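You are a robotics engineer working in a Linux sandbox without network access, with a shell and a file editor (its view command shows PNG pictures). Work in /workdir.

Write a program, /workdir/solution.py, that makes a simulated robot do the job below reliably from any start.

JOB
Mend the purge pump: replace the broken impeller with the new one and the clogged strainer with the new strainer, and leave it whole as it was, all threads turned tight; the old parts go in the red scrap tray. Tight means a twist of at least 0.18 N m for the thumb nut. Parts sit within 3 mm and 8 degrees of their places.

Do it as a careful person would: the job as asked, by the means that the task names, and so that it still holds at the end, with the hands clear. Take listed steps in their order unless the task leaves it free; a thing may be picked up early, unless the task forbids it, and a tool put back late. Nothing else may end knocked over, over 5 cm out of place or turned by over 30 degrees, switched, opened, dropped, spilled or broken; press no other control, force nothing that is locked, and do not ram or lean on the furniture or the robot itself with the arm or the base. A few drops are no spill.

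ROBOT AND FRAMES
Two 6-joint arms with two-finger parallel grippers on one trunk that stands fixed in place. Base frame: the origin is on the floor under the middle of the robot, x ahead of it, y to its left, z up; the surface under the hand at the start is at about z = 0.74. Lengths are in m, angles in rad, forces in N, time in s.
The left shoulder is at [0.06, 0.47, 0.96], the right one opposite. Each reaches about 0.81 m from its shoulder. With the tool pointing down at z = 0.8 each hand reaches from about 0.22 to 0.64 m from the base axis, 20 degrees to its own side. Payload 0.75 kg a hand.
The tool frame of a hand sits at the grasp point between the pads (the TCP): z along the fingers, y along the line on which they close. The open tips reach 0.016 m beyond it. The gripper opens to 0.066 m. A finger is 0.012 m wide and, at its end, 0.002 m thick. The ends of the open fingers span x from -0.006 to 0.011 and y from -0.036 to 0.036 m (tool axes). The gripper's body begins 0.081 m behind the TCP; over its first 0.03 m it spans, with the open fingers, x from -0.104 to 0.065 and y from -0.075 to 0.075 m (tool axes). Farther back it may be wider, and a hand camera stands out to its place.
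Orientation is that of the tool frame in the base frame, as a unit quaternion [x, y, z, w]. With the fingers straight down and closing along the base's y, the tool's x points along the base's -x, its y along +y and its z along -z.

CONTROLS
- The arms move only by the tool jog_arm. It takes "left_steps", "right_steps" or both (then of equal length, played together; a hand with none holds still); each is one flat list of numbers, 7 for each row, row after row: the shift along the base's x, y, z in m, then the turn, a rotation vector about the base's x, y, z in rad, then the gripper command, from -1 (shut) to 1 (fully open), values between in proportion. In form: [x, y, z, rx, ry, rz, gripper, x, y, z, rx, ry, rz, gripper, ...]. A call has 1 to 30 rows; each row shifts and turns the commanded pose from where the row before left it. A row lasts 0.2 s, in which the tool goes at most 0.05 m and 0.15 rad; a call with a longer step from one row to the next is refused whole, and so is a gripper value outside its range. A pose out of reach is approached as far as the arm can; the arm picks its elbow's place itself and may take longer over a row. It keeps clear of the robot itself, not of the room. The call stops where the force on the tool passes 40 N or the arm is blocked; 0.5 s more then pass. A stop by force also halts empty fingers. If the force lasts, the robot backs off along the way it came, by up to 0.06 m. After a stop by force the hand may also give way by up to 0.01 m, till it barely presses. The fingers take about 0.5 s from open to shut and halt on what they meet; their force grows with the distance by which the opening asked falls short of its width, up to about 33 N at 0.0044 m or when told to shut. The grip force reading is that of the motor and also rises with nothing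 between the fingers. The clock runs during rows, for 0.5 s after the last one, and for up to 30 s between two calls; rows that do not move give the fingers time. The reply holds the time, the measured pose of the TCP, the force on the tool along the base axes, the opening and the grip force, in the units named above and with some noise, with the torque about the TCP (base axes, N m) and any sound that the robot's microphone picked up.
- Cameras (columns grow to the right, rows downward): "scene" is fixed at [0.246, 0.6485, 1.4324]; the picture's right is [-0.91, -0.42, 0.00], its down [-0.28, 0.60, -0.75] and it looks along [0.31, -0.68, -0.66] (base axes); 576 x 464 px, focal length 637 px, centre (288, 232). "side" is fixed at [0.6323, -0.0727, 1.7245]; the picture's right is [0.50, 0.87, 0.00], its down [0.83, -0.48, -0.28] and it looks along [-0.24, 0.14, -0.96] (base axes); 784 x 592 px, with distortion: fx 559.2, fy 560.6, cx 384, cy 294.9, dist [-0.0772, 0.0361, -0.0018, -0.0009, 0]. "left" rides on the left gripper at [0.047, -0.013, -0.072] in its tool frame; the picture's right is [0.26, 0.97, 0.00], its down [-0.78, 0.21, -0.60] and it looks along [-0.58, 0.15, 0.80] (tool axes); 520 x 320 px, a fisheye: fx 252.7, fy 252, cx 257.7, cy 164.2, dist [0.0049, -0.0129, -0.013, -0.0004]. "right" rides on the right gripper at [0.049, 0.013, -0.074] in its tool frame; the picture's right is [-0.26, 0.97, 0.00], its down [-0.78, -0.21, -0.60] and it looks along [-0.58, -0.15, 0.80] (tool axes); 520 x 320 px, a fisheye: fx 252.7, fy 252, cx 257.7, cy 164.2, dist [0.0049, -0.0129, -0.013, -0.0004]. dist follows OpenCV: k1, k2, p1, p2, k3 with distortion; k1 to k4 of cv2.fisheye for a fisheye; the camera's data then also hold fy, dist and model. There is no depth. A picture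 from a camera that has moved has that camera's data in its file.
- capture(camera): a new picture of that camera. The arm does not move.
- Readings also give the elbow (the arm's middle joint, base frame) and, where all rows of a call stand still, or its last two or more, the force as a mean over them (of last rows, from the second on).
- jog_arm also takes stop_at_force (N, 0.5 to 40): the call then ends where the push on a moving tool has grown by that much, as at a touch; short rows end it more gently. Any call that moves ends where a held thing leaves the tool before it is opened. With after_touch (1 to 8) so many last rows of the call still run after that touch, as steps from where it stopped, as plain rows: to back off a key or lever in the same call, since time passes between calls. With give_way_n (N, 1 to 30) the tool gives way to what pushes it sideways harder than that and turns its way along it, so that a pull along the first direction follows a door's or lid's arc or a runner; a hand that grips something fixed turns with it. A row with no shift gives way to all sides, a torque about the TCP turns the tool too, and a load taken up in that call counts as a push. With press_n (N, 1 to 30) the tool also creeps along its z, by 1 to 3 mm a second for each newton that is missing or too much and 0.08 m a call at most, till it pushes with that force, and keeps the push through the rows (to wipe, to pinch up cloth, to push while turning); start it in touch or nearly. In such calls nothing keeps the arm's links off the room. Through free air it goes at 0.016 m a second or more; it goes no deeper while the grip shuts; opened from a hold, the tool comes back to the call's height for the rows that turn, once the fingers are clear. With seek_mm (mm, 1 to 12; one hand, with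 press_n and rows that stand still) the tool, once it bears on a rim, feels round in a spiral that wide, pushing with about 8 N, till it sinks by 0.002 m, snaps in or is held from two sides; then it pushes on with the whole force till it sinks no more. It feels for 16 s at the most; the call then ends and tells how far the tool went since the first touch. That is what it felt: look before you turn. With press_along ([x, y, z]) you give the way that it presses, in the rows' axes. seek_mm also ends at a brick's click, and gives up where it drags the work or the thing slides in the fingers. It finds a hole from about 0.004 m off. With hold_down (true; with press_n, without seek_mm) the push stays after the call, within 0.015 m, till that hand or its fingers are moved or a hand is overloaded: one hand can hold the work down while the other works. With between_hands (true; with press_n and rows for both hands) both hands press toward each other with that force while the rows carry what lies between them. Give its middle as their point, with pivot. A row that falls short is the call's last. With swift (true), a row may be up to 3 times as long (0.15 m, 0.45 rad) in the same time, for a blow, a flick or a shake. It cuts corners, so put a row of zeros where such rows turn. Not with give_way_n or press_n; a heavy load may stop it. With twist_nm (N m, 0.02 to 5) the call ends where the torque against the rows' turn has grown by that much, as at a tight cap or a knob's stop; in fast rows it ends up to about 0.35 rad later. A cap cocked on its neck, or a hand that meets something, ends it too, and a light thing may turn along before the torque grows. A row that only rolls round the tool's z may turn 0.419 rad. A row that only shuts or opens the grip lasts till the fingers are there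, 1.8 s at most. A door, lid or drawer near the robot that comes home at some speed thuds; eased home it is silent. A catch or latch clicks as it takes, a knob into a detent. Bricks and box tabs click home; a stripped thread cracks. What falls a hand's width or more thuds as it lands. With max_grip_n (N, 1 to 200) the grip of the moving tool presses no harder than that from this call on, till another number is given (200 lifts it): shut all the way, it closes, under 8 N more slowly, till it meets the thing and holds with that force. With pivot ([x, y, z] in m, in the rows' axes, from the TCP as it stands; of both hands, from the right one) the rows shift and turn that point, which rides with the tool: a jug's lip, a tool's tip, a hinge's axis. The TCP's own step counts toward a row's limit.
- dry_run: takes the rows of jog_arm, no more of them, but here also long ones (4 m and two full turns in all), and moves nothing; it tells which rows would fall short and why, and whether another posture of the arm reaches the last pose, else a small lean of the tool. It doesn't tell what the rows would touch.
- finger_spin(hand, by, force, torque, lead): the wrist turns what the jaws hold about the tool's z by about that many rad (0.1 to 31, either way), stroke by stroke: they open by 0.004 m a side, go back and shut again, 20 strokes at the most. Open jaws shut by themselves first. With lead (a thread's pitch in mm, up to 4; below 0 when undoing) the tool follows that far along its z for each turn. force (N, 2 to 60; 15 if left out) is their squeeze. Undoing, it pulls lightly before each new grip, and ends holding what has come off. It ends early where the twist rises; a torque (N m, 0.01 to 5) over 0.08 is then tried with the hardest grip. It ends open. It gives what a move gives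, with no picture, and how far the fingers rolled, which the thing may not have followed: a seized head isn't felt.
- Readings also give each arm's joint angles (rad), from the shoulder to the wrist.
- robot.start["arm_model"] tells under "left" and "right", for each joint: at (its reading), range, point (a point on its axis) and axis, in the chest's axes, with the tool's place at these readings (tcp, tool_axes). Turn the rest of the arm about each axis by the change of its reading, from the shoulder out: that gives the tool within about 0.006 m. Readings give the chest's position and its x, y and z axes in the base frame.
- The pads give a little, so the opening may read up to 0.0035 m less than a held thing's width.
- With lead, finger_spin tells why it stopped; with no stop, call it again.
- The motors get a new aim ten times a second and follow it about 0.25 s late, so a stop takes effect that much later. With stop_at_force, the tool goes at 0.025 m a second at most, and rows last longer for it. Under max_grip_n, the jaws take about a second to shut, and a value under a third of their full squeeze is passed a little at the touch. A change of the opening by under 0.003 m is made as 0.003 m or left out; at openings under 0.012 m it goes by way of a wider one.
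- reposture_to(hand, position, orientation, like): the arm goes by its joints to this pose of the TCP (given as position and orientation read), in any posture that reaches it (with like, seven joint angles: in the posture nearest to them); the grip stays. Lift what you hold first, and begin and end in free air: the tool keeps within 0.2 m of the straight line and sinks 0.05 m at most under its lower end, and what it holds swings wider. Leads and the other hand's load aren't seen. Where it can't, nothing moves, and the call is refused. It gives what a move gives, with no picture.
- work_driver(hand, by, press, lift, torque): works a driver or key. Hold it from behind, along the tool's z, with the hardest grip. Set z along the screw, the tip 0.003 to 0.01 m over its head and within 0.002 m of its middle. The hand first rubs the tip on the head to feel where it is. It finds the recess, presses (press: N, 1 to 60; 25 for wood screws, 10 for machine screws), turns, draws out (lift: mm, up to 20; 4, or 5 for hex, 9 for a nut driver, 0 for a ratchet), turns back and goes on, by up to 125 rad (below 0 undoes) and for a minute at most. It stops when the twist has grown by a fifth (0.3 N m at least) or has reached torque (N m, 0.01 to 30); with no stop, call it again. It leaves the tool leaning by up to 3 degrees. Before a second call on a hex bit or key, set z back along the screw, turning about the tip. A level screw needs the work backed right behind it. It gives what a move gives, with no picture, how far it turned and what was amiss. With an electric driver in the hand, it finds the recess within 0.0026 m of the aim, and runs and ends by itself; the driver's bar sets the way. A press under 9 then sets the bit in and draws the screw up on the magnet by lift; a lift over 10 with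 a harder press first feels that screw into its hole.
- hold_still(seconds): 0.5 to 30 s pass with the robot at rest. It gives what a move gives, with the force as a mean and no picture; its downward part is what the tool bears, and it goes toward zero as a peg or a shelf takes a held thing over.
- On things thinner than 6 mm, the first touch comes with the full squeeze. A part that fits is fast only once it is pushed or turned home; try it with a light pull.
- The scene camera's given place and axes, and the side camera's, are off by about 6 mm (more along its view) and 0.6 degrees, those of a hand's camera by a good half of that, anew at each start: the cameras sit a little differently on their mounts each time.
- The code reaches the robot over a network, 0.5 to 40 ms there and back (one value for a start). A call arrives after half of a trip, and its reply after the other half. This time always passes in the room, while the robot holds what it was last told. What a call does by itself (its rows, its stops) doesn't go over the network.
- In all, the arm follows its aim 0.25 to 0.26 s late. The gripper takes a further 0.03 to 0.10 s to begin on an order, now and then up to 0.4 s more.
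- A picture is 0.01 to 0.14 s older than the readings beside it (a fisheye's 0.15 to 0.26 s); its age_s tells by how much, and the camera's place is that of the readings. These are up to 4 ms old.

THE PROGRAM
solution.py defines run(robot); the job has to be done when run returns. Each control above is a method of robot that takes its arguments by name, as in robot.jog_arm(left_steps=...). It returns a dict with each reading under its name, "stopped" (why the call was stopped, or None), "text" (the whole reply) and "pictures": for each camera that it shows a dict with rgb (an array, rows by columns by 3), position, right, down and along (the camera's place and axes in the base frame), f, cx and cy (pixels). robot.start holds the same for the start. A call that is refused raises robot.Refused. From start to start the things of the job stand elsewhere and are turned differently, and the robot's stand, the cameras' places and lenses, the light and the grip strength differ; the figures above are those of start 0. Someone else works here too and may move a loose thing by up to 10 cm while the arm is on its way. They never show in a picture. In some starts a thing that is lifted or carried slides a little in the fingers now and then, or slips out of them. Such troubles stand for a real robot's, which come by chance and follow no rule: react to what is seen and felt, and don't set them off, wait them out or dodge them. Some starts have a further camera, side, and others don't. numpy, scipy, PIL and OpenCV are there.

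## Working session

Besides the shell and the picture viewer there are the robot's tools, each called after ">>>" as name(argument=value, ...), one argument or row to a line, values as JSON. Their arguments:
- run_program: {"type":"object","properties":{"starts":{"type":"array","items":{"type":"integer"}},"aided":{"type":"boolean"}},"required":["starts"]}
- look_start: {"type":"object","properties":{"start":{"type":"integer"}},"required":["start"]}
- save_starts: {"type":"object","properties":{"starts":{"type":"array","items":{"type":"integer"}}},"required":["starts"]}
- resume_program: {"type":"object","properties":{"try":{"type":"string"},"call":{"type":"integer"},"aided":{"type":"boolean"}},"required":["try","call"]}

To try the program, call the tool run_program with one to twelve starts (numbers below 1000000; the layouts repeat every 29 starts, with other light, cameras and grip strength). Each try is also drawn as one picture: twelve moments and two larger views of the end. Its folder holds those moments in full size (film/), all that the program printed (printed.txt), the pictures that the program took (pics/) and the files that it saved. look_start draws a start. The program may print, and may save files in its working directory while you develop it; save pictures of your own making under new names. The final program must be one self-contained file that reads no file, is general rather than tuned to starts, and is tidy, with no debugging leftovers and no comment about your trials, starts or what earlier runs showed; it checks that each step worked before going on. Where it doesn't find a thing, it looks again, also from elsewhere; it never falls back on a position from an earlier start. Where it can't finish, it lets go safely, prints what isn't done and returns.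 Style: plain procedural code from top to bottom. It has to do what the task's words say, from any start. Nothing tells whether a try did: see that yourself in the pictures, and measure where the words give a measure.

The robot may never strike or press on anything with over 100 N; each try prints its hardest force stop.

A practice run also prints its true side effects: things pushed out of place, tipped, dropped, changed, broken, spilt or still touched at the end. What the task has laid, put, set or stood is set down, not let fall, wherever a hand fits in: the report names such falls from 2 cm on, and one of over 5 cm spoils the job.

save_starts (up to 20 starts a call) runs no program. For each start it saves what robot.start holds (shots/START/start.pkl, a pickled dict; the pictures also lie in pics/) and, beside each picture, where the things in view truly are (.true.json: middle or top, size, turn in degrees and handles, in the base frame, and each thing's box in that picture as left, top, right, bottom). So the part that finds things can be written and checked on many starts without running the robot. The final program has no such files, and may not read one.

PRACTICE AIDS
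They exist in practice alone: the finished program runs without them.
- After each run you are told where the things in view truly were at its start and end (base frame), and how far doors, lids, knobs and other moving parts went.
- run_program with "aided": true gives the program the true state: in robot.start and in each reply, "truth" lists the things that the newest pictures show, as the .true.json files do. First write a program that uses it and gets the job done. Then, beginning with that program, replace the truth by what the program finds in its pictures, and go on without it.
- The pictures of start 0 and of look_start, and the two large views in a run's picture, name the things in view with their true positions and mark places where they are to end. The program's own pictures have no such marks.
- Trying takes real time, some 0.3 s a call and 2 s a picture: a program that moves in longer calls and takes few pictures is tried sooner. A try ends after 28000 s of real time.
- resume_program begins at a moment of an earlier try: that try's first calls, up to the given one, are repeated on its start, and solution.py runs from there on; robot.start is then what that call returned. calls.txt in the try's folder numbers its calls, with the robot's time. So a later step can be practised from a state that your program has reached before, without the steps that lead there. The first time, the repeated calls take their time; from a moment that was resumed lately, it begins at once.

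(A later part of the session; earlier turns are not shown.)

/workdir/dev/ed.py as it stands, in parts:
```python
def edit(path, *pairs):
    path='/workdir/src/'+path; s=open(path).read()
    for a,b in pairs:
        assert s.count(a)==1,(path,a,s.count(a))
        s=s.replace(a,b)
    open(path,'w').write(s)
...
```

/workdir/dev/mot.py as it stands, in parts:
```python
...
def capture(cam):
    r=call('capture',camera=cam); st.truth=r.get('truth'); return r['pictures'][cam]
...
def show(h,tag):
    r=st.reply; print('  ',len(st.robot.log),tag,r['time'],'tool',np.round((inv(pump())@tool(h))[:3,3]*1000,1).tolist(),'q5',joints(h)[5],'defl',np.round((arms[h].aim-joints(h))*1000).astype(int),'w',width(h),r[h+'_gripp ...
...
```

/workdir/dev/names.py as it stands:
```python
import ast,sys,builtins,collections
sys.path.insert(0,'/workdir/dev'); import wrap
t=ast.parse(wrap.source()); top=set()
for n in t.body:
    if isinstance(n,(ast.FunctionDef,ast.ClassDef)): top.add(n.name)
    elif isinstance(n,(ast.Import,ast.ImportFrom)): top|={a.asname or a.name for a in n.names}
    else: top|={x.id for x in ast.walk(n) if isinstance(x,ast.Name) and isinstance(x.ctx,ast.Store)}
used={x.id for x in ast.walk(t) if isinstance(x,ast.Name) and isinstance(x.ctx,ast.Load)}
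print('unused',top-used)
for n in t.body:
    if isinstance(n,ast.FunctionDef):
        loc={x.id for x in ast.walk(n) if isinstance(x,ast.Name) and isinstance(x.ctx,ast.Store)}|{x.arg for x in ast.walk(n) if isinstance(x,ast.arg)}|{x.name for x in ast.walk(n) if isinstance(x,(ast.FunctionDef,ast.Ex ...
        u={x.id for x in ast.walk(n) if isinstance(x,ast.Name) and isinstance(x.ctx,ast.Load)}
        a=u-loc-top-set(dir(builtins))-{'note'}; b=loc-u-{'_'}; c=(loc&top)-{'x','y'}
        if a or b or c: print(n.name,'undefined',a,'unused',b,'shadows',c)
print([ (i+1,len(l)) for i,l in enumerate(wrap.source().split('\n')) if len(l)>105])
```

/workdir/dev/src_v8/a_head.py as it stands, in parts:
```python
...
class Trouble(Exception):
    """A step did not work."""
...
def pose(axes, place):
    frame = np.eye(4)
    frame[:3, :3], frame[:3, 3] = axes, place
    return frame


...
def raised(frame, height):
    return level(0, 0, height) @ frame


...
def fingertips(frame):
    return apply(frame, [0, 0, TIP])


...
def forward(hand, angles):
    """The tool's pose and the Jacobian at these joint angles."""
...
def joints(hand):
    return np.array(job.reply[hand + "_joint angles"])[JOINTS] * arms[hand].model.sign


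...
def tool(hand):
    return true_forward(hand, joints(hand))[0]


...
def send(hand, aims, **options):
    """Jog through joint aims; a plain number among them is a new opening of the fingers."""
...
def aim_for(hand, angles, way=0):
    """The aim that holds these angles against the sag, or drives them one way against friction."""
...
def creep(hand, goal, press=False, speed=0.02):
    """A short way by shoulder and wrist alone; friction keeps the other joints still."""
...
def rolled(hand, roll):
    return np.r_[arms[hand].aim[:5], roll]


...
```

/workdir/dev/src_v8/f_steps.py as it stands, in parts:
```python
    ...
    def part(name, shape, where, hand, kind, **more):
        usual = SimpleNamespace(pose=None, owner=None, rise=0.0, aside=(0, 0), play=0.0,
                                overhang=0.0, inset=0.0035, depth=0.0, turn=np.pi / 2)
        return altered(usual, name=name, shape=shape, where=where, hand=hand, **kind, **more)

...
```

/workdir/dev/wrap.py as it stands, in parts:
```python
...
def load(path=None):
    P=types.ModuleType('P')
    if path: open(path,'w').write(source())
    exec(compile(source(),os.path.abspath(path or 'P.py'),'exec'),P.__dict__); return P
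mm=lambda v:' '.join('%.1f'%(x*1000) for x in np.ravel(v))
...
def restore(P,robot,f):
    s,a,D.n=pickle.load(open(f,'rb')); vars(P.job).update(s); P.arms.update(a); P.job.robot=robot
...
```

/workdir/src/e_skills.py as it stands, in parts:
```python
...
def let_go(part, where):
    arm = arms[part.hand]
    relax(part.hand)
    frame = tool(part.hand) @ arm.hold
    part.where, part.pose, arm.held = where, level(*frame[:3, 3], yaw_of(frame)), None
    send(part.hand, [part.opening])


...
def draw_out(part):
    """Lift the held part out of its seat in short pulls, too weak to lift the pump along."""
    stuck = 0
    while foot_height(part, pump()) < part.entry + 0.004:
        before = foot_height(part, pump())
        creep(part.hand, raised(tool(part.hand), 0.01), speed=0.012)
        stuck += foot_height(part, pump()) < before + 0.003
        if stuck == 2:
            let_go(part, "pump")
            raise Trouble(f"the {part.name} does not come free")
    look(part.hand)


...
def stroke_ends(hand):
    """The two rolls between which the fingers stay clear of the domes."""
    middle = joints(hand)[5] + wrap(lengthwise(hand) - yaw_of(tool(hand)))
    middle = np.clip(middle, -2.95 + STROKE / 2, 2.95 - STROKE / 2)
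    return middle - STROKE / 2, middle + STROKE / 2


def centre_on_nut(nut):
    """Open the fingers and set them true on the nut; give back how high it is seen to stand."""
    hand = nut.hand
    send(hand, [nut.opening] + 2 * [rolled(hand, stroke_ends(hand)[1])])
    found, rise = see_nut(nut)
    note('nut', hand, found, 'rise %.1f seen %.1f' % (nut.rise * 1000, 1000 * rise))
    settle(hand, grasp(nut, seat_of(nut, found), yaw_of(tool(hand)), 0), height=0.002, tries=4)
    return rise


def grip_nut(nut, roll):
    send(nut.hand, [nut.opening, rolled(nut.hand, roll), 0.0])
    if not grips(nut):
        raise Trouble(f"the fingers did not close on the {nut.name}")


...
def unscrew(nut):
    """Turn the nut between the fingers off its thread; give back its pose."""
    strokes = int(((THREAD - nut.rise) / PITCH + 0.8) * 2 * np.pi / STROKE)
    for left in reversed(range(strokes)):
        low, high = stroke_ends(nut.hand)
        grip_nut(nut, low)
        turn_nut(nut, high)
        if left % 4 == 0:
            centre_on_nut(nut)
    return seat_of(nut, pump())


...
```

```bash
cd /workdir; cat src/c_look.py; cat src/d_survey.py; cat dev/ed.py dev/build.py dev/devsol.py
```

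```text
# ---------------------------------------------------------------- measuring from close by

# Green, red over green, and green over blue: their ranges as logarithms, relative to the board.
TINTS = {"brass": ((-3, -0.3, 0.22), (1, 0.35, 2)),
         "brown": ((-3, -0.08, -0.1), (-0.35, 0.25, 0.35)),
         "white": ((-0.55, -0.22, -0.35), (1, 0, -0.12)),
         "grey": ((-1, -0.25, -0.37), (1, -0.05, -0.15))}


def look(hand):
    """A view less the fingers and what they hold; this also measures how that sits in them."""
    arm, view, frame = arms[hand], snap(hand), tool(hand)
    part = arm.held
    if not part:
        return view
    if not grips(part):
        raise Trouble(f"the {part.name} is no longer between the fingers")
    doubt, guess, best = np.array([0.0025, 0.0004, 0.0025, 0.02, 0.05, 0.03]), frame @ arm.hold, 0.3
    for doubt in (doubt, doubt * [2.5, 1, 2.5, 1, 4, 1]):
        found, score = locate(view, part.shape, guess, doubt, frame @ level(0, 0, 0.013), "any")
        if score > best:
            arm.hold, best = inv(frame) @ found, score + 0.1
        if score > 0.5:
            break
    return without(view, frame @ arm.hold, hulls_of(part.shape))


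def grips(part):
    return abs(width(part.hand) - part.width) < 0.003


def flat(doubt):
    """The doubts about the pose of a thing that stands on the board."""
    return [doubt, doubt, 0.0005 + 0.25 * doubt, 0.005, 0.005, 8 * doubt]


def see_loose(hand, thing, doubt):
    """The pose of a thing on the board as the hand sees it now."""
    found, score = locate(look(hand), thing.shape, thing.pose, flat(doubt))
    if score < 0.4:
        thing.where = "lost"
        raise Trouble(f"the {thing.name} does not show where it was")
    thing.pose = level(*found[:3, 3], yaw_of(found))
    return thing.pose


def see_fallen(part, doubt):
    """The pose of a part that lies anyhow, as its hand sees it now."""
    tilt = 0.1 if doubt > 0.005 else 0.01
    doubts = [doubt] * 3 + [tilt, tilt, 1e-6 if part.shape[0].round else tilt]
    pivot = part.pose @ level(*middle_of(part.shape))
    part.pose, score = locate(look(part.hand), part.shape, part.pose, doubts, pivot, "any")
    if score < 0.3:
        raise Trouble(f"the {part.name} does not show where it lay")
    return part.pose


def tinted(view, part, frame):
    """Whether the view shows the part's own colour where it would lie, and another one round it."""
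    points, (low, high) = np.vstack(hulls_of(part.shape[:1])), TINTS[part.shape[0].top]
    spots = pixels(view.picture, apply(inv(view.pose) @ frame, points))
    rim = cv2.convexHull(np.float32(spots))[:, 0] - spots.mean(0)
    spots = spots.mean(0) + rim * np.reshape([0.3, 0.55, 0.8, 1.4, 1.7], (5, 1, 1))
    red, green, blue = np.log((sample(view.rgb, spots) + 8) / (view.wood + 8)).T
    tint = np.transpose([green, red - green, green - blue])
    own = ((tint > low) & (tint < high)).all(-1) * sample(view.clear, spots)
    apart = norm((tint[3:] - np.median(tint[:3], axis=(0, 1))) / [0.25, 0.08, 0.1], axis=-1) > 1
    return own[:3].mean() > 0.45 and apart.mean() > 0.7


def see_pump(hand, doubt):
    """The pump's pose as the hand sees it now. This also teaches the arm's errors."""
    view, frame = look(hand), tool(hand)
    least = 0.35 if arms[hand].held or doubt < 0.004 else 0.42
    for doubt in (doubt, 0.012):
        found, score = locate(view, pump_shape(), pump(), [doubt] * 3 + [5 * doubt] * 3, frame)
        if score > 0.45:
            break
        pump_may_have_moved(0.01)
    if score < least:
        job.pump_known = False
        raise Trouble("the pump does not show where it was")
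    first, slopes = 12 * HANDS.index(hand), np.zeros((6, 27))
    slopes[:, first:first + 6] = true_forward(hand, joints(hand))[1]
    slopes[:, first + 6:first + 12] = np.kron(np.eye(2), frame[:3, :3])
    slopes[[0, 1, 5], [24, 25, 26]] = -1
    slopes[:3, 26] = np.cross(frame[:3, 3] - pump()[:3, 3], [0, 0, 1])
    pump_may_have_moved(0.0005)
    learn(slopes, gap(pump() @ inv(found) @ frame, frame), [0.0006] * 3 + [0.003] * 3)
    correction = tool(hand) @ mount(hand) @ inv(view.pose)
    if arms[hand].held:
        arms[hand].hold = inv(tool(hand)) @ correction @ frame @ arms[hand].hold
    view.pose, job.view = correction @ view.pose, view
    return correction @ found


def pump_may_have_moved(by=0.003):
    job.doubt[24:, 24:] += np.diag([by, by, 6 * by]) ** 2


def seat_of(part, pump_pose, height=None):
    return pump_pose @ level(part.seat[0], 0, part.seat[2] + part.rise if height is None else height)


def see_nut(nut):
    """The pump's pose, and how high the nut stands over the cover."""
    pump_may_have_moved()
    found = see_pump(nut.hand, 0.003)
    doubt = [1e-4, 1e-4, 0.002, 0.002, 0.002, 1e-6]
    frame = locate(job.view, NUT, seat_of(nut, found), doubt, ground="any")[0]
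    return found, (inv(found) @ frame)[2, 3] - nut.seat[2]


def loose_things():
    return [thing for thing in job.parts + [job.tray] if thing.where in ("board", "tray")]


def known_shapes():
    return [(pump_shape(), pump())] + [(thing.shape, thing.pose) for thing in loose_things()]


# ---------------------------------------------------------------- searching

# What a thing looks like from afar: a patch, and the mix of colours in which it stands out.
PALE, DARK, WARM, NOT_RED = (-0.5, 0, 1), (0.3, 0, -1), (1, 0, -0.7), (-0.7, 0.7, 0)
PATCHES = {"pump and its shadow": (box(0, 0, 0.09, 0.054, 0, 0.025), (-0.55, -0.45, 0)),
           "pump": (box(0, 0, 0.09, 0.054, 0, 0.025), (-1, 0, 0.7)),
           "scrap tray": (box(0, 0, 0.063, 0.053, 0, 0.016), (1, -1, 0)),
           "cover": (COVER[0], (-1, 0, 1)),
           "left nut": (NUT[0], DARK),
           "right nut": (NUT[0], DARK),
           "broken impeller": (drum(0, 0.02, 0, 0.007), DARK),
           "clogged strainer": (drum(0, 0.012, 0, 0.02), DARK),
           "new impeller": (drum(0, 0.02, 0, 0.007), (-0.9, 0, 1)),
           "new strainer": (drum(0, 0.012, 0, 0.02), PALE)}


def lattice(low_x, high_x, half_y, step):
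    x, y = np.meshgrid(np.arange(low_x, high_x + 1e-6, step), np.arange(-half_y, half_y + 1e-6, step))
    return np.dstack([x, y, 0 * x])


TABLE = lattice(0.1, 0.76, 0.57, 0.003) + [0, 0, BOARD]


def from_above(views, height, mix):
    """One map of the table out of the views, by how it differs from the board, and what they see."""
    tone = seen = 0
    for view in views:
        spots = pixels(view.picture, apply(inv(view.pose), TABLE + [0, 0, height]))
        clear = sample(view.clear, spots)
        tone = tone + clear * (np.log((sample(view.rgb, spots) + 8) / (view.wood + 8)) @ mix)
        seen = seen + clear
    return tone / np.maximum(seen, 1), seen > 0


def mean_over(maps, patch, yaw, near, far):
    """The mean of the maps over a band round the patch, for each place that it may have."""
    half = 0.003 * np.ceil((norm(patch.half) + far) / 0.003)
    away = distance([patch], level(0, 0, 0, yaw), lattice(-half, half, half, 0.003) + [0, 0, patch.low])
    band = (away >= near) & (away <= far)
    return cv2.filter2D(np.float32(maps), -1, band / band.sum(), borderType=cv2.BORDER_CONSTANT)


def best_pose(scores, yaws):
    turn, *place = np.unravel_index(np.argmax(scores), np.shape(scores))
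    return level(*TABLE[tuple(place)], yaws[turn]), np.max(scores)


def standing_out(views, patch, mix, yaws, area):
    """How much the patch stands out from a plain surround, at each yaw and each place."""
    tone, seen = from_above(views, patch.high, mix)
    maps, scores = np.dstack([tone ** 0, tone, tone ** 2]) * (seen & area)[..., None], []
    for yaw in yaws:
        inner, outer = mean_over(maps, patch, yaw, 0, 0), mean_over(maps, patch, yaw, 0.007, 0.018)
        share = np.minimum(inner[..., 0], 1.5 * outer[..., 0])
        inner, outer = (means / np.maximum(means[..., :1], 0.05) for means in (inner, outer))
        spread = np.sqrt(np.maximum(outer[..., 2] - outer[..., 1] ** 2, 0))
        scores.append(share * np.maximum(inner[..., 1] - outer[..., 1] - 0.5 * spread, 0))
    return np.array(scores)


def pick_out(views, patch, mix, area):
    """The likeliest pose of a patch within an area of the table, and its score."""
    if patch.round:
        scores = sum(standing_out([view], patch, mix, [0], area) ** 3 for view in views)
        return best_pose(np.cbrt(scores), [0])
    yaws = np.linspace(-np.pi, 0, 32)[1:]
    return best_pose(standing_out(views, patch, mix, yaws, area), yaws)


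def look_around():
    """Views of the whole board from both hands, from another height each time."""
    job.rounds += 1
    height, views = 1.03 - 0.025 * (job.rounds % 4), []
    for hand in working_first():
        for x, y in ((0.24, 0.24), (0.33, 0.07), (0.45, 0.22)):
            travel(hand, tips_at([x, y * SIDE[hand], height], 0), opening=OPEN)
            views.append(look(hand))
    return views


def look_down_on(hand, frame):
    travel(hand, frame @ tips_at([-0.04 * SIDE[hand], -0.03, 0.155], np.pi / 2), opening=OPEN)


def find_pump():
    """Find the pump from afar, make sure of it from close by, and measure it with each hand."""
    views = look_around()
    area = np.all([reach(hand, TABLE) < 0.9 for hand in HANDS], 0) & (abs(TABLE[..., 0] - 0.43) < 0.21)
    for _ in range(3):
        guess = pick_out(views, *PATCHES["pump and its shadow"], area)[0]
        away = norm(TABLE - guess[:3, 3], axis=-1)
        guess = pick_out(views, *PATCHES["pump"], away < 0.18)[0]
        area &= away > 0.1
        hand = min(HANDS, key=lambda hand: reach(hand, guess[:3, 3]))
        look_down_on(hand, guess)
        view, found = look(hand), guess
        for doubt in (0.012, 0.005):
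            found, score = locate(view, pump_shape(), found, [doubt] * 3 + [5 * doubt] * 3, tool(hand))
        if score > 0.47:
            break
    else:
        raise Trouble("the pump does not show on the table")
    job.state[24:] = found[0, 3], found[1, 3], yaw_of(found)
    pump_may_have_moved(0.03)
    for hand in working_first():
        if not arms[hand].calibrated:
            aside = SIDE[hand] * (0.19 - 0.02 * job.rounds)
            travel(hand, tips_at([0.38, pump()[1, 3] + aside, BOARD + 0.155], 0))
            calibrate(hand)
        look_down_on(hand, pump())
        see_pump(hand, 0.011)
    job.pump_known = True


def find_board(views):
    """Lay the board's outline where its colour ends."""
    tone, seen = from_above(views, 0, (1, 0, -1))
    wood = seen * (0.5 - np.minimum(np.abs(tone) / 0.3, 1))
    core, yaws = box(0, 0, *(BOARD_HALF - 0.015), 0, 0), -np.pi / 2 + np.linspace(-0.3, 0.3, 21)
    scores = [mean_over(wood, core, yaw, 1e-6, 0.015) - mean_over(wood, core, yaw, 0.015, 0.03)
              for yaw in yaws]
    job.board, score = best_pose(scores * (norm(TABLE - pump()[:3, 3], axis=-1) < 0.25), yaws)
    if score < 0.15:
        raise Trouble("the board's edges do not show")


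def floors_for(thing):
    """What a thing may lie on, from the top down, with the colours in which it stands out there."""
    floors = [(box(0, 0, *BOARD_HALF, 0, 0), job.board, 0.0, PATCHES[thing.name][1]),
              (box(0, 0, *BOARD_HALF + 0.1, 0, 0), job.board, -0.009, WARM)]
    if thing.where == "fallen":
        floors[:0] = [(PUMP_SHUT[0], pump(), 0.074 if job.cover.where == "pump" else 0.066, WARM),
                      (PUMP_BASE[0], pump(), 0.007, WARM), (TRAY[0], job.tray.pose, 0.004, NOT_RED)]
    return floors


def likely_places(thing, views):
    """Where the views show something of the thing's size and colour, the likeliest first."""
    places, taken = [], np.zeros(TABLE.shape[:2], bool)
    for floor, frame, height, mix in floors_for(thing):
        area, bare = (distance([floor], frame, TABLE) == 0) & ~taken, views
        taken |= area
        for solids, at in known_shapes():
            above = [solid for solid in solids if solid is not floor and solid.high > height + 0.003]
            bare = [without(view, at, hulls_of(above)) for view in bare]
        for _ in range(2):
            guess, score = pick_out(bare, *shifted(PATCHES[thing.name][:1], 0, 0, height), mix, area)
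            area &= norm(TABLE - guess[:3, 3], axis=-1) > 0.025
            if score > 0.1:
                places.append((score, raised(guess, height)))
    if thing is job.cover:      # on the pump it has no surround to stand out from
        places.append((0.1, raised(pump(), 0.072)))
    if thing.where == "fallen":
        places = [(score / (0.2 + norm(gap(guess, thing.pose)[:2])), guess) for score, guess in places]
    return [guess for score, guess in sorted(places, key=lambda place: -place[0])]


def resting_poses(thing, place):
    """The ways in which a thing may lie with its middle over a place."""
    for tilt in thing.rests if thing.where == "fallen" else [0]:
        count = (10 if 0 < tilt < 3 else 1) if thing.shape[0].round else 2
        for turn in np.arange(count) * 2 * np.pi / count:
            frame = pose(rot([0, 0, turn]) @ rot([tilt, 0, 0]), 0) @ level(*-middle_of(thing.shape))
            yield place @ raised(frame, -lowest(thing.shape, frame))


def recognise(view, thing, place):
    """The best fit near a place for each way of lying; its evidence grows with the outline shown."""
    ground, doubt, fits, bare = "wood" if place[2, 3] == BOARD else "any", flat(0.009), [], view
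    if thing.where == "fallen":
        tilt = 0.03 if ground == "wood" else 0.15
        doubt = [0.008, 0.008, 0.002 + 0.03 * tilt, tilt, tilt, 0.25]
    for solids, frame in known_shapes():
        alike = [solid for solid in solids if solid.top == thing.shape[0].top]
        bare = without(bare, frame, hulls_of(alike))
    for frame in resting_poses(thing, place):
        found, score = locate(view, thing.shape, frame, doubt, raised(place, 0.01), ground)
        length = len(outline(thing.shape, ground)((inv(found) @ view.pose)[:3, 3])[0])
        sure = score > 0.43 if thing.where == "lost" else score > 0.38 and tinted(bare, thing, found)
        fits.append(SimpleNamespace(pose=found, score=score, sure=sure, evidence=score * length ** 0.7))
    return fits


def search(thing, views):
    """Go to the likely places till a close look shows the thing; give back its pose.
    What has fallen is looked at from two sides, since glare may hide its colour from one."""
    for place in likely_places(thing, views):
        at, looks = place[:3, 3], []
        hand = min(HANDS, key=lambda hand: reach(hand, at))
        if reach(hand, at) > 0.76 or at[0] < 0.22:
            continue
        above = tips_at(at, outward(hand, at), 0.6 * lean_for(hand, at, outward(hand, at)))
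        for roll in [0] if thing.where == "lost" else [2 * (-1) ** job.rounds, 0]:
            travel(hand, above @ level(0, 0, 0, roll) @ level(0.02, 0, -0.125), OPEN)
            looks.append(recognise(look(hand), thing, place))
        fits = max(zip(*looks), key=lambda fits: sum(fit.evidence for fit in fits))
        if any(fit.sure for fit in fits) and all(fit.score > 0.33 for fit in fits):
            thing.hand = thing.hand or hand
            return max(fits, key=lambda fit: fit.score).pose
    for part in job.new:
        if thing.where == "fallen" and part.where == "board":
            part.where = "lost"     # what fell may have knocked it aside and lie in its place
    if thing.hand and thing is not job.tray:
        thing.where = "fallen"
    raise Trouble(f"the {thing.name} is not to be seen")


def edit(path, *pairs):
    path='/workdir/src/'+path; s=open(path).read()
    for a,b in pairs:
        assert s.count(a)==1,(path,a,s.count(a))
        s=s.replace(a,b)
    open(path,'w').write(s)
def between(path,a,b=None):
    s=open('/workdir/src/'+path).read(); i=s.index(a); return s[i:(s.index(b,i) if b else None)]
import sys,re; sys.path.insert(0,'/workdir/dev')
import wrap
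s=re.sub(r'(?m)^ *note\(.*\n','',wrap.source()); compile(s,'solution.py','exec'); open('/workdir/solution.py','w').write(s)
print(s.count('\n'),'lines; longest',max(map(len,s.split('\n'))))
import sys; sys.path.insert(0,'/workdir/dev')
from wrap import *
def run(robot): probe(robot,lambda P,r:P.run(r))
```

```bash
cd /workdir; cat runs/028_start130/printed.txt; cat runs/028_start131/printed.txt; cat runs/028_start126/printed.txt; sed -n 205,300p runs/028_start130/calls.txt | cut -c1-200; ls runs | tail -20
```

```text
Trouble trying to take off the right nut: the right arm stopped in row 7 (right hand): the held thing left the tool; the commanded pose is now the measured one
Trouble trying to take off the right nut: the right arm stopped in row 5 (right hand): the held thing left the tool; the commanded pose is now the measured one
Trouble trying to take off the right nut: the right arm stopped in row 5 (right hand): the held thing left the tool; the commanded pose is now the measured one
Trouble trying to take off the right nut: the right arm stopped in row 5 (right hand): the held thing left the tool; the commanded pose is now the measured one
Trouble trying to take off the right nut: the right arm stopped in row 5 (right hand): the held thing left the tool; the commanded pose is now the measured one
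Trouble trying to fit the cover: the cover is no longer between the fingers
Trouble trying to fit the cover: the left arm stopped in row 1 (left hand): the held thing left the tool; the commanded pose is now the measured one
The pump is mended.
Trouble trying to screw the left nut tight: the left arm fell short
Trouble trying to screw the left nut tight: the left arm fell short
Trouble trying to screw the left nut tight: the left arm fell short
Trouble trying to screw the left nut tight: the left arm fell short
Trouble trying to screw the left nut tight: the left arm fell short
Trouble trying to screw the left nut tight: the left arm fell short
Trouble trying to screw the left nut tight: the left arm fell short
Not done: screw the left nut tight; screw the right nut tight; put the pump back in its place
Trouble trying to screw the right nut tight: the right arm fell short
The pump is mended.
205 370.8 s jog_arm
206 372.4 s jog_arm
207 375.1 s jog_arm
208 376.6 s jog_arm
209 379.2 s jog_arm
210 380.8 s jog_arm
211 382.3 s jog_arm
212 382.3 s capture
213 384.0 s jog_arm
214 385.1 s jog_arm
215 387.6 s jog_arm
216 388.4 s jog_arm
217 389.3 s jog_arm
218 391.1 s jog_arm
219 391.8 s jog_arm
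220 393.0 s jog_arm
221 394.5 s jog_arm
222 394.6 s capture
223 396.6 s jog_arm
224 396.6 s capture
225 398.1 s jog_arm
226 398.1 s capture
227 400.4 s jog_arm
228 400.4 s capture
229 401.9 s jog_arm
230 403.1 s jog_arm
231 405.6 s jog_arm
232 408.2 s jog_arm
233 409.0 s jog_arm
234 410.8 s jog_arm
235 412.5 s jog_arm
236 413.3 s jog_arm
237 414.4 s jog_arm
238 416.0 s jog_arm
239 416.0 s capture
240 417.5 s jog_arm
241 417.5 s capture
242 420.0 s jog_arm
243 420.0 s capture
244 422.6 s jog_arm
245 424.8 s jog_arm
246 425.5 s jog_arm
247 426.9 s jog_arm
248 428.6 s jog_arm
249 429.4 s jog_arm
250 430.5 s jog_arm
251 432.7 s jog_arm
252 432.7 s capture
253 434.2 s jog_arm
254 434.2 s capture
255 436.7 s jog_arm
256 436.8 s capture
257 438.1 s jog_arm
258 440.4 s jog_arm
259 442.6 s jog_arm
260 443.3 s jog_arm
261 444.3 s jog_arm
262 446.2 s jog_arm
263 447.0 s jog_arm
264 448.1 s jog_arm
265 450.3 s jog_arm
266 450.3 s capture
267 451.8 s jog_arm
268 451.9 s capture
269 454.2 s jog_arm
270 454.2 s capture
271 455.7 s jog_arm
272 458.2 s jog_arm
273 460.4 s jog_arm
274 461.1 s jog_arm
275 462.5 s jog_arm
276 464.3 s jog_arm
277 465.0 s jog_arm
278 466.2 s jog_arm
279 468.3 s jog_arm
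280 468.4 s capture
281 470.1 s jog_arm
282 470.1 s capture
283 472.6 s jog_arm
284 472.6 s capture
285 474.1 s jog_arm
286 476.3 s jog_arm
287 477.8 s jog_arm
288 480.6 s jog_arm
289 482.1 s jog_arm
290 483.7 s jog_arm
291 483.7 s capture
292 485.4 s jog_arm
293 486.3 s jog_arm
294 488.5 s jog_arm
295 490.4 s jog_arm
296 492.4 s jog_arm
297 492.4 s capture
298 497.2 s jog_arm
299 503.4 s jog_arm
300 503.4 s capture
027_start308
027_start310
028_start123
028_start124
028_start125
028_start126
028_start127
028_start128
028_start129
028_start130
028_start131
028_start132
028_start133
028_start134
029_start131
030_start131
031_start131
032_start131
033_start131
034_start130
```

```bash
cd /workdir; cat solution.py; cat dev/wrap.py; cat runs/034_start130/printed.txt | cut -c1-400; ls runs/034_start130 runs/034_start130/pics | head -40
```

```text
import sys; sys.path.insert(0,'/workdir/dev')
from wrap import *
def run(robot):
    P=load(); restore(P,robot,'/workdir/runs/027_start304/state_1.pkl'); h='right'; a=P.arms[h]; P.job.reply=robot.start; a.aim=P.aim_for(h,P.joints(h)); a.opening=0
    def say(t): r=P.job.reply; print(t,mm(P.fingertips(P.forward(h,P.joints(h))[0])),r[h+'_joint angles'],r[h+'_width'],r[h+'_gripper_force'],r[h+'_wrist_force'],r[h+'_ft_torque'])
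    say('start'); robot.capture(camera=h); r0=a.aim[5]
    try:
        for k in range(1,5): P.send(h,[P.rolled(h,r0+.4*k)]); say('roll')
    except P.Trouble as e: print(e); say('stop')
    robot.capture(camera=h)
"""development wrapper: logging, marks, resume"""
import sys,glob,types,pickle,time,traceback,os
import numpy as np, cv2
def source(): return ''.join(open(f).read() for f in sorted(glob.glob('/workdir/src/[a-z]_*.py'))).rstrip()+'\n'
def load(path=None):
    P=types.ModuleType('P')
    if path: open(path,'w').write(source())
    exec(compile(source(),os.path.abspath(path or 'P.py'),'exec'),P.__dict__); return P
mm=lambda v:' '.join('%.1f'%(x*1000) for x in np.ravel(v))
D=types.SimpleNamespace(n=0,k=0,truth=None,log=[],fits=[],pics=[])
class Recorder:
    def __init__(s,robot): s.robot=robot; s.start=robot.start; s.Refused=robot.Refused
    def __getattr__(s,name):
        def f(**kw):
            r=getattr(s.robot,name)(**kw); D.n+=1
            if name=='capture':
                D.truth=r.get('truth'); p=r['pictures'][kw['camera']]; p['n']=D.n; p['truth']=D.truth; p['cam']=kw['camera']
            else:
                D.log.append((D.n,name,kw,r)); odd=[l for l in r['text'].split('\n') if any(w in l for w in('reach','sound','heard','stopped'))]
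                if odd or r['stopped']: print('  !',D.n,r['stopped'],odd)
            return r
        return f
def draw(P,view,solids,T,f=2,ground='wood'):
    im=(255*(view.picture['rgb']/255.)**.75).astype(np.uint8); im=cv2.resize(im,None,fx=f,fy=f,interpolation=cv2.INTER_CUBIC)
    fit=P.refine(view,P.outline(solids,ground),P.inv(view.pose)@T,np.eye(4),np.full(6,1e-9),np.zeros(6),(2.5,))
    if fit.score:
        for u,w in zip(P.pixels(view.picture,P.apply(P.inv(view.pose)@T,fit.points)),fit.weight): cv2.circle(im,tuple(int(round(v*16)) for v in (u+.5)*f-.5),16 if f>1.5 else 8,(0,255,0) if w>.35 else (255,0,0),-1,cv2.LINE_AA,4)
    return im
def true(name,near=None):
    c=[t for t in D.truth or [] if name in t['name'] and 'tilt' in t]
    if near is not None: c.sort(key=lambda t:np.linalg.norm(np.array(t['centre'])-near))
    return c[0] if c else None
def tname(p): return 'thumb nut' if 'nut' in p.name else p.name
def tstr(t): return '%s y%d t%d'%(' '.join('%d'%round(x*1000) for x in t['centre']),t['yaw'],t['tilt']) if t else ''
def hook(P):
    loc=P.locate
    def locate(view,solids,guess,doubt,pivot=None,ground='wood'):
        T,s=loc(view,solids,guess,doubt,pivot,ground); who=sys._getframe(1).f_code.co_name
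        D.fits.append(dict(n=D.n,who=who,picture=view.picture,pose=view.pose,clear=np.packbits(view.clear),solids=solids,guess=guess,doubt=doubt,pivot=pivot,ground=ground,T=T,score=s))
        e=P.gap(T,guess); print('   fit',D.n,who,'%.2f'%s,'d',mm(e[:3]),'|',' '.join('%d'%round(x*1000) for x in e[3:]),'at',mm(T[:3,3])); return T,s
    P.locate=locate
    def note(tag,hand,found=None,*more):
        r=P.job.reply; a=P.arms[hand]; s=''
        if a.held and found is not None:
            R=P.inv(found)@P.tool(hand)@a.hold; s='foot %s tilt %s yaw %d'%(mm(R[:3,3]-a.held.seat),mm(R[:2,2]),P.yaw_of(R)*1000 if a.held is P.job.cover else 0)
        elif found is not None: s='tip '+mm(P.apply(P.inv(found)@P.tool(hand),[0,0,.016]))
        print(' ',D.n,tag,s,'defl',*np.round((a.aim-P.aim_for(hand,P.joints(hand)))*1000).astype(int),'w',mm(P.width(hand)),'Fz',r[hand+'_wrist_force'][2],'M',r[hand+'_ft_torque'][2],*more)
    P.note=note
    def spy(name):
        f=getattr(P,name)
        def g(*a,**k):
            T,s=f(*a,**k); print('   spot',D.n,sys._getframe(1).f_code.co_name,'%.2f'%s,mm(T[:2,3]),'%d'%np.degrees(P.yaw_of(T))); return T,s
        setattr(P,name,g)
    spy('best_pose')
    co=P.carry_out
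    def carry_out(name,*a):
        ok=co(name,*a); D.k+=1; print('STEP',name,ok); mark(P,'%d'%D.k); return ok
    P.carry_out=carry_out
def mark(P,tag):
    pickle.dump(({k:v for k,v in vars(P.job).items() if k!='robot'},P.arms,D.n),open(f'state_{tag}.pkl','wb'))
    print('MARK',tag,D.n,'t',P.job.reply['time'],'|',*['%s %s;'%(t['name'].replace('purge pump ','')[:9],tstr(t)) for t in D.truth or [] if 'tilt' in t and 'shirt' not in t['name']])
def restore(P,robot,f):
    s,a,D.n=pickle.load(open(f,'rb')); vars(P.job).update(s); P.arms.update(a); P.job.robot=robot
def probe(robot,main):
    robot=Recorder(robot); t=time.time(); out=sys.stdout; sys.stdout=open('out.txt','w',1); P=load('P.py'); hook(P)
    try: main(P,robot)
    except Exception: print(traceback.format_exc()[-900:])
    finally: pickle.dump((D.log,D.fits),open('log.pkl','wb')); print('real %d cpu %d'%(time.time()-t,time.process_time())); sys.stdout=out
def from_truth(P,T=None):
    D.truth=T or D.truth; j=P.job
    for p in j.new+[j.tray]:
        t=true(p.name)
        if t and p.where in('board','lost'): p.where='board'; p.pose=P.level(*t['centre'][:2],P.BOARD,np.radians(t['yaw'])); p.hand=min(P.HANDS,key=lambda h:P.reach(h,p.pose[:3,3]))
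    t=true('board'); j.board=P.level(*t['centre'][:2],P.BOARD,np.radians(t['yaw']))
def fits(run): return pickle.load(open(f'/workdir/runs/{run}/log.pkl','rb'))[1]
def view(P,f):
    v=P.view_of(f['picture']); v.pose=f['pose']; v.clear=np.unpackbits(f['clear'])[:v.clear.size].reshape(v.clear.shape); return v
start 380.7 -33.3 836.0 [0.942, 0.803, 0.0, 1.016, -0.012, 1.351, 0.222] 0.0247 32.9 [6.5, 8.9, 2.2] [-0.31, 0.11, -0.01]
roll 379.5 -35.0 835.5 [0.942, 0.803, 0.0, 1.018, -0.012, 1.358, -0.122] 0.025 32.7 [-1.3, -0.1, 0.5] [0.15, -0.12, -0.36]
roll 382.3 -39.0 836.4 [0.935, 0.801, 0.0, 1.019, -0.016, 1.365, -0.529] 0.0235 33.2 [-0.6, -2.2, 4.4] [-0.12, -0.14, -0.38]
roll 386.3 -42.6 836.4 [0.927, 0.801, 0.0, 1.019, -0.021, 1.367, -0.951] 0.0187 32.8 [1.4, -3.0, 1.5] [-0.18, 0.25, -0.09]
the right arm stopped in row 1 (right hand): the held thing left the tool; the commanded pose is now the measured one
stop 393.5 -44.6 837.8 [0.916, 0.801, 0.0, 1.014, -0.026, 1.361, -1.372] 0.0 25.6 [3.1, 3.7, 1.3] [-0.13, 0.12, -0.04]
runs/034_start130:
calls.txt
film
film.png
pics
printed.txt
solution.py

runs/034_start130/pics:
272_right.json
272_right.png
277_right.json
277_right.png
```

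```bash
cd /workdir; cat /tmp/s.py; python3 - <<'E'
import cv2,numpy as np
a=[cv2.resize(cv2.imread(f'runs/034_start130/pics/{n}_right.png'),None,fx=2,fy=2,interpolation=cv2.INTER_CUBIC) for n in (272,277)]
cv2.imwrite('dev/show.png',np.vstack(a))
E
ls runs/028_start130/pics | tr '\n' ' ' | cut -c1-3000
```

```text
import sys,cv2,numpy as np,glob
run=sys.argv[1]; ims=[]
for n in sys.argv[2:]:
    f=glob.glob(f'/workdir/runs/{run}/pics/{int(n):03d}_*.png')[0]; im=cv2.imread(f)[60:290,110:410]; im=cv2.resize((255*(im/255.)**.75).astype(np.uint8),None,fx=1.3,fy=1.3); cv2.putText(im,n,(3,15),0,.5,(0,255,0),1); ims.append(im)
ims+=[0*ims[0]]*(-len(ims)%4); cv2.imwrite('/workdir/dev/show.png',np.vstack([np.hstack(ims[i:i+4]) for i in range(0,len(ims),4)]))
000_left.json 000_left.png 000_right.json 000_right.png 000_scene.json 000_scene.png 000_side.json 000_side.png 005_left.json 005_left.png 008_left.json 008_left.png 010_left.json 010_left.png 014_right.json 014_right.png 017_right.json 017_right.png 019_right.json 019_right.png 023_left.json 023_left.png 027_left.json 027_left.png 029_left.json 029_left.png 031_left.json 031_left.png 036_right.json 036_right.png 039_right.json 039_right.png 041_right.json 041_right.png 044_right.json 044_right.png 046_right.json 046_right.png 049_right.json 049_right.png 053_left.json 053_left.png 055_left.json 055_left.png 058_left.json 058_left.png 062_right.json 062_right.png 068_left.json 068_left.png 071_left.json 071_left.png 074_left.json 074_left.png 076_left.json 076_left.png 079_left.json 079_left.png 089_left.json 089_left.png 102_left.json 102_left.png 114_left.json 114_left.png 126_left.json 126_left.png 139_left.json 139_left.png 154_left.json 154_left.png 159_left.json 159_left.png 163_left.json 163_left.png 169_left.json 169_left.png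 174_right.json 174_right.png 176_right.json 176_right.png 179_right.json 179_right.png 189_right.json 189_right.png 201_right.json 201_right.png 212_right.json 212_right.png 225_right.json 225_right.png 238_right.json 238_right.png 250_right.json 250_right.png 260_right.json 260_right.png 262_right.json 262_right.png 264_right.json 264_right.png 267_right.json 267_right.png 278_right.json 278_right.png 280_right.json 280_right.png 282_right.json 282_right.png 292_right.json 292_right.png 294_right.json 294_right.png 296_right.json 296_right.png 307_right.json 307_right.png 309_right.json 309_right.png 311_right.json 311_right.png 321_right.json 321_right.png 324_right.json 324_right.png 326_right.json 326_right.png 333_right.json 333_right.png 339_right.json 339_right.png 343_right.json 343_right.png 349_right.json 349_right.png 353_left.json 353_left.png 355_left.json 355_left.png 358_left.json 358_left.png 365_left.json 365_left.png 368_left.json 368_left.png 374_left.json 374_left.png 379_right.json 379_right.png 381_right.json 381_right.png 383_right.json 383_right.png 389_right.json 389_right.png 392_right.json 392_right.png 395_right.json 395_right.png 405_left.json 405_left.png 407_left.json 407_left.png 410_left.json 410_left.png 418_left.json 418_left.png 422_left.json 422_left.png 424_left.json 424_left.png 434_left.json 434_left.png 440_right.json 440_right.png 442_right.json 442_right.png 444_right.json 444_right.png 449_right.json 449_right.png 452_right.json 452_right.png 455_right.json 455_right.png 464_left.json 464_left.png 466_left.json 466_left.png 468_left.json 468_left.png 472_left.json 472_left.png 475_left.json 475_left.png 477_left.json 477_left.png 483_left.json 483_left.png 488_left.json 488_left.png 490_left.json 490_left.png 493_left.json 493_left.png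 496_left.json 496_left.png 499_left.json 499_left.png 502_left.json 502_left.png 512_left.json 512_left.png 514_left.json 514_left.png 522_l
```

View /workdir/dev/show.png

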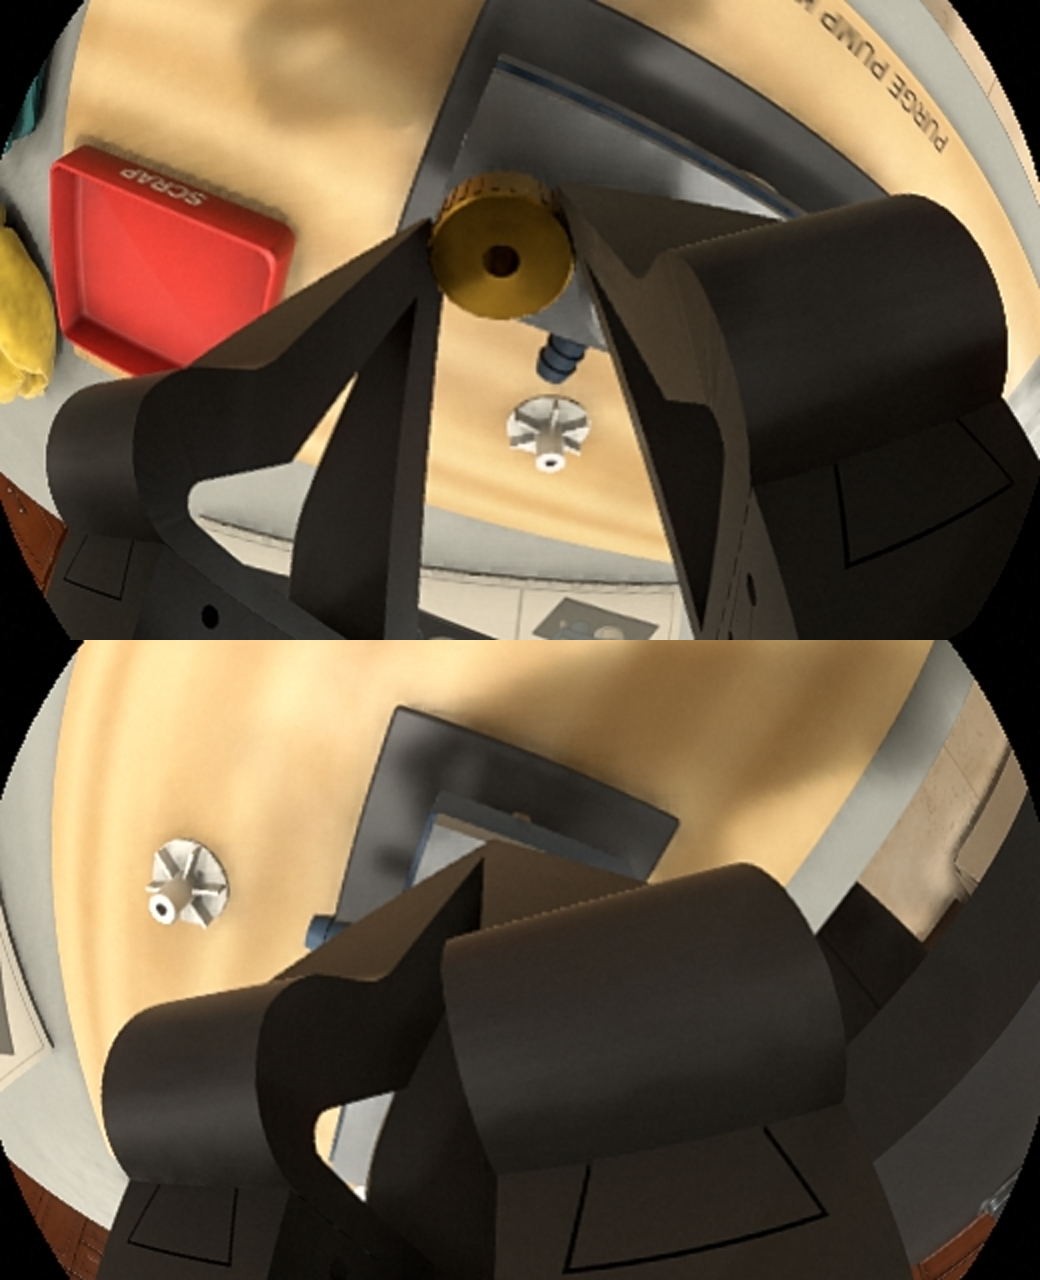

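```bash
cd /workdir; cat > solution.py <<'E'
import sys; sys.path.insert(0,'/workdir/dev')
from wrap import *
def run(robot):
    P=load(); restore(P,robot,'/workdir/runs/027_start304/state_1.pkl'); h='right'; a=P.arms[h]; P.job.reply=robot.start; a.aim=P.aim_for(h,P.joints(h)); a.opening=0
    def say(t): r=P.job.reply; print(t,mm(P.fingertips(P.forward(h,P.joints(h))[0])),r[h+'_joint angles'],r[h+'_width'],r[h+'_gripper_force'],r[h+'_wrist_force'],r[h+'_ft_torque'])
    say('start')
    try:
        for k in range(3): P.creep(h,P.raised(P.tool(h),0.01),speed=0.012); say('lift')
    except P.Trouble as e: print(e); say('stop')
    robot.capture(camera=h)
E
```

```text
(no output)
```

>>> resume_program(
  try="028_start130",
  call=231,
)

```text
start 130: the program ran to its end; ended at 412 s after 4 calls; force stops 0; side effects: pp nut1 is still touched; picture: runs/035_start130/film.png
truly, at the start (base frame, m): purge pump body middle [0.375, 0.033, 0.793], turned -89.0 degrees; new impeller middle [0.5, 0.053, 0.762], turned 20.0 degrees; new strainer middle [0.359, 0.212, 0.763], turned 86.0 degrees; pump cover middle [0.375, 0.033, 0.826], turned -89.0 degrees; thumb nut middle [0.374, 0.099, 0.832], turned -89.0 degrees; thumb nut middle [0.376, -0.033, 0.832], turned -89.0 degrees; red scrap tray top [0.503, -0.154, 0.753], turned -89.0 degrees; purge pump parts board middle [0.431, 0.08, 0.744], turned -89.0 degrees; red scrap tray middle [0.503, -0.154, 0.761], turned -89.0 degrees; folded teal t-shirt middle [0.373, -0.358, 0.771], turned -89.0 degrees; folded teal t-shirt middle [0.367, -0.353, 0.75], turned -91.0 degrees
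truly, at the end (base frame, m): purge pump body middle [0.374, 0.036, 0.793], turned -86.0 degrees; new impeller middle [0.5, 0.053, 0.762], turned 20.0 degrees; new strainer middle [0.359, 0.212, 0.763], turned 86.0 degrees; pump cover middle [0.374, 0.036, 0.826], turned -86.0 degrees; thumb nut middle [0.359, 0.295, 0.758], turned 107.0 degrees; thumb nut middle [0.376, -0.033, 0.863], turned 96.0 degrees; red scrap tray top [0.504, -0.154, 0.753], turned -89.0 degrees; purge pump parts board middle [0.431, 0.08, 0.744], turned -89.0 degrees; red scrap tray middle [0.504, -0.154, 0.761], turned -89.0 degrees; red long-sleeved top middle [0.5, 0.498, 0.768], its own corners (two of the hem, then the upper outer ends) [[0.513, 0.414, 0.744], [0.469, 0.423, 0.741], [0.427, 0.502, 0.755], [0.498, 0.558, 0.755]], the middle of its top edge [0.419, 0.519, 0.753], 15% lying open; folded teal t-shirt middle [0.373, -0.358, 0.771], turned -89.0 degrees; folded teal t-shirt middle [0.367, -0.353, 0.75], turned -91.0 degrees; yellow t-shirt middle [0.593, -0.345, 0.769], its own corners (two of the hem, then the upper outer ends) [[0.642, -0.365, 0.742], [0.576, -0.36, 0.741], [0.508, -0.365, 0.741], [0.659, -0.307, 0.741]], the middle of its top edge [0.539, -0.33, 0.762], 20% lying open; purge pump leaflet middle [0.787, 0.093, 0.873], turned -74.0 degrees
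start 380.7 -33.3 836.0 [0.942, 0.803, 0.0, 1.016, -0.012, 1.351, 0.222] 0.0247 32.9 [6.5, 8.9, 2.2] [-0.31, 0.11, -0.01]
lift 380.4 -33.7 840.6 [0.942, 0.792, 0.0, 1.021, -0.012, 1.353, 0.222] 0.0247 33.3 [2.9, 2.9, -4.6] [0.18, -0.21, 0.01]
lift 379.7 -34.7 851.4 [0.942, 0.771, 0.0, 1.023, -0.012, 1.367, 0.222] 0.0247 33.2 [1.6, 2.5, -0.5] [-0.15, 0.04, 0.02]
lift 379.2 -35.4 860.7 [0.942, 0.75, 0.0, 1.03, -0.012, 1.372, 0.222] 0.0247 33.2 [4.3, 4.3, -1.8] [-0.06, -0.09, -0.03]
```

```bash
cd /workdir; python3 - <<'E'
import sys; sys.path.insert(0,'dev')
from ed import *
edit('e_skills.py',
('''def centre_on_nut(nut):
''','''def back_stroke(nut, roll):
    """The aims that unwind the wrist, open the fingers and take them round to that roll."""
    return [rolled(nut.hand, joints(nut.hand)[5]), nut.opening, rolled(nut.hand, roll)]


def centre_on_nut(nut):
'''),
('''    hand = nut.hand
    send(hand, [nut.opening] + 2 * [rolled(hand, stroke_ends(hand)[1])])
''','''    hand, aims = nut.hand, back_stroke(nut, stroke_ends(nut.hand)[1])
    send(hand, aims + aims[-1:])
'''),
('''    send(nut.hand, [nut.opening, rolled(nut.hand, roll), 0.0])
''','''    send(nut.hand, back_stroke(nut, roll) + [0.0])
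'''),
('''    """Turn the nut between the fingers off its thread; give back its pose."""
    strokes = int(((THREAD - nut.rise) / PITCH + 0.8) * 2 * np.pi / STROKE)
    for left in reversed(range(strokes)):
''','''    """Turn the nut between the fingers off its thread, unless it is loose; give back its pose."""
    turns = (THREAD - nut.rise) / PITCH + 0.8 * (nut.rise < THREAD)
    for left in reversed(range(int(turns * 2 * np.pi / STROKE))):
'''),
('''            let_go(part, "pump")
            raise Trouble(f"the {part.name} does not come free")
''','''            let_go(part, "pump")
            part.rise = max(0, part.rise - PITCH)       # a nut needs another turn
            raise Trouble(f"the {part.name} does not come free")
'''))
E
python3 dev/names.py; python3 dev/build.py; grep -n "rise" src/*.py
```

```text
unused {'run'}
locate undefined set() unused set() shadows {'fit'}
calibrate undefined set() unused {'eye'} shadows {'fit'}
search undefined set() unused set() shadows {'fit'}
[]
1807 lines; longest 105
src/a_head.py:32:THREAD = 0.006                  # how far a nut rises till it is free
src/b_vision.py:123:            solids = solids + shifted(part.shape, *np.add(part.seat, [*part.aside, part.rise]))
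src/c_look.py:102:    return pump_pose @ level(part.seat[0], 0, part.seat[2] + part.rise if height is None else height)
src/e_skills.py:161:            part.rise = max(0, part.rise - PITCH)       # a nut needs another turn
src/e_skills.py:202:    hand, rest = part.hand, part.seat[2] + part.rise
src/e_skills.py:248:    hand, part.rise, part.aside = part.hand, THREAD * (part.kind == "nut"), (0, 0)
src/e_skills.py:369:    found, rise = see_nut(nut)
src/e_skills.py:370:    note('nut', hand, found, 'rise %.1f seen %.1f' % (nut.rise * 1000, 1000 * rise))
src/e_skills.py:372:    return rise
src/e_skills.py:384:    nut.rise = np.clip(nut.rise + PITCH * (roll - joints(hand)[5]) / (2 * np.pi), 0, THREAD)
src/e_skills.py:392:    turns = (THREAD - nut.rise) / PITCH + 0.8 * (nut.rise < THREAD)
src/e_skills.py:407:            nut.rise = np.clip((nut.rise + centre_on_nut(nut)) / 2, 0, THREAD)
src/e_skills.py:410:        step = STROKE if nut.rise > 0.0007 else 0.3
src/e_skills.py:418:                nut.rise = 0.0
src/f_steps.py:28:        usual = SimpleNamespace(pose=None, owner=None, rise=0.0, aside=(0, 0), play=0.0,
```

```bash
cd /workdir; cp -r src dev/src_v9; cp solution.py dev/solution_v9.py
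```

```text
(no output)
```

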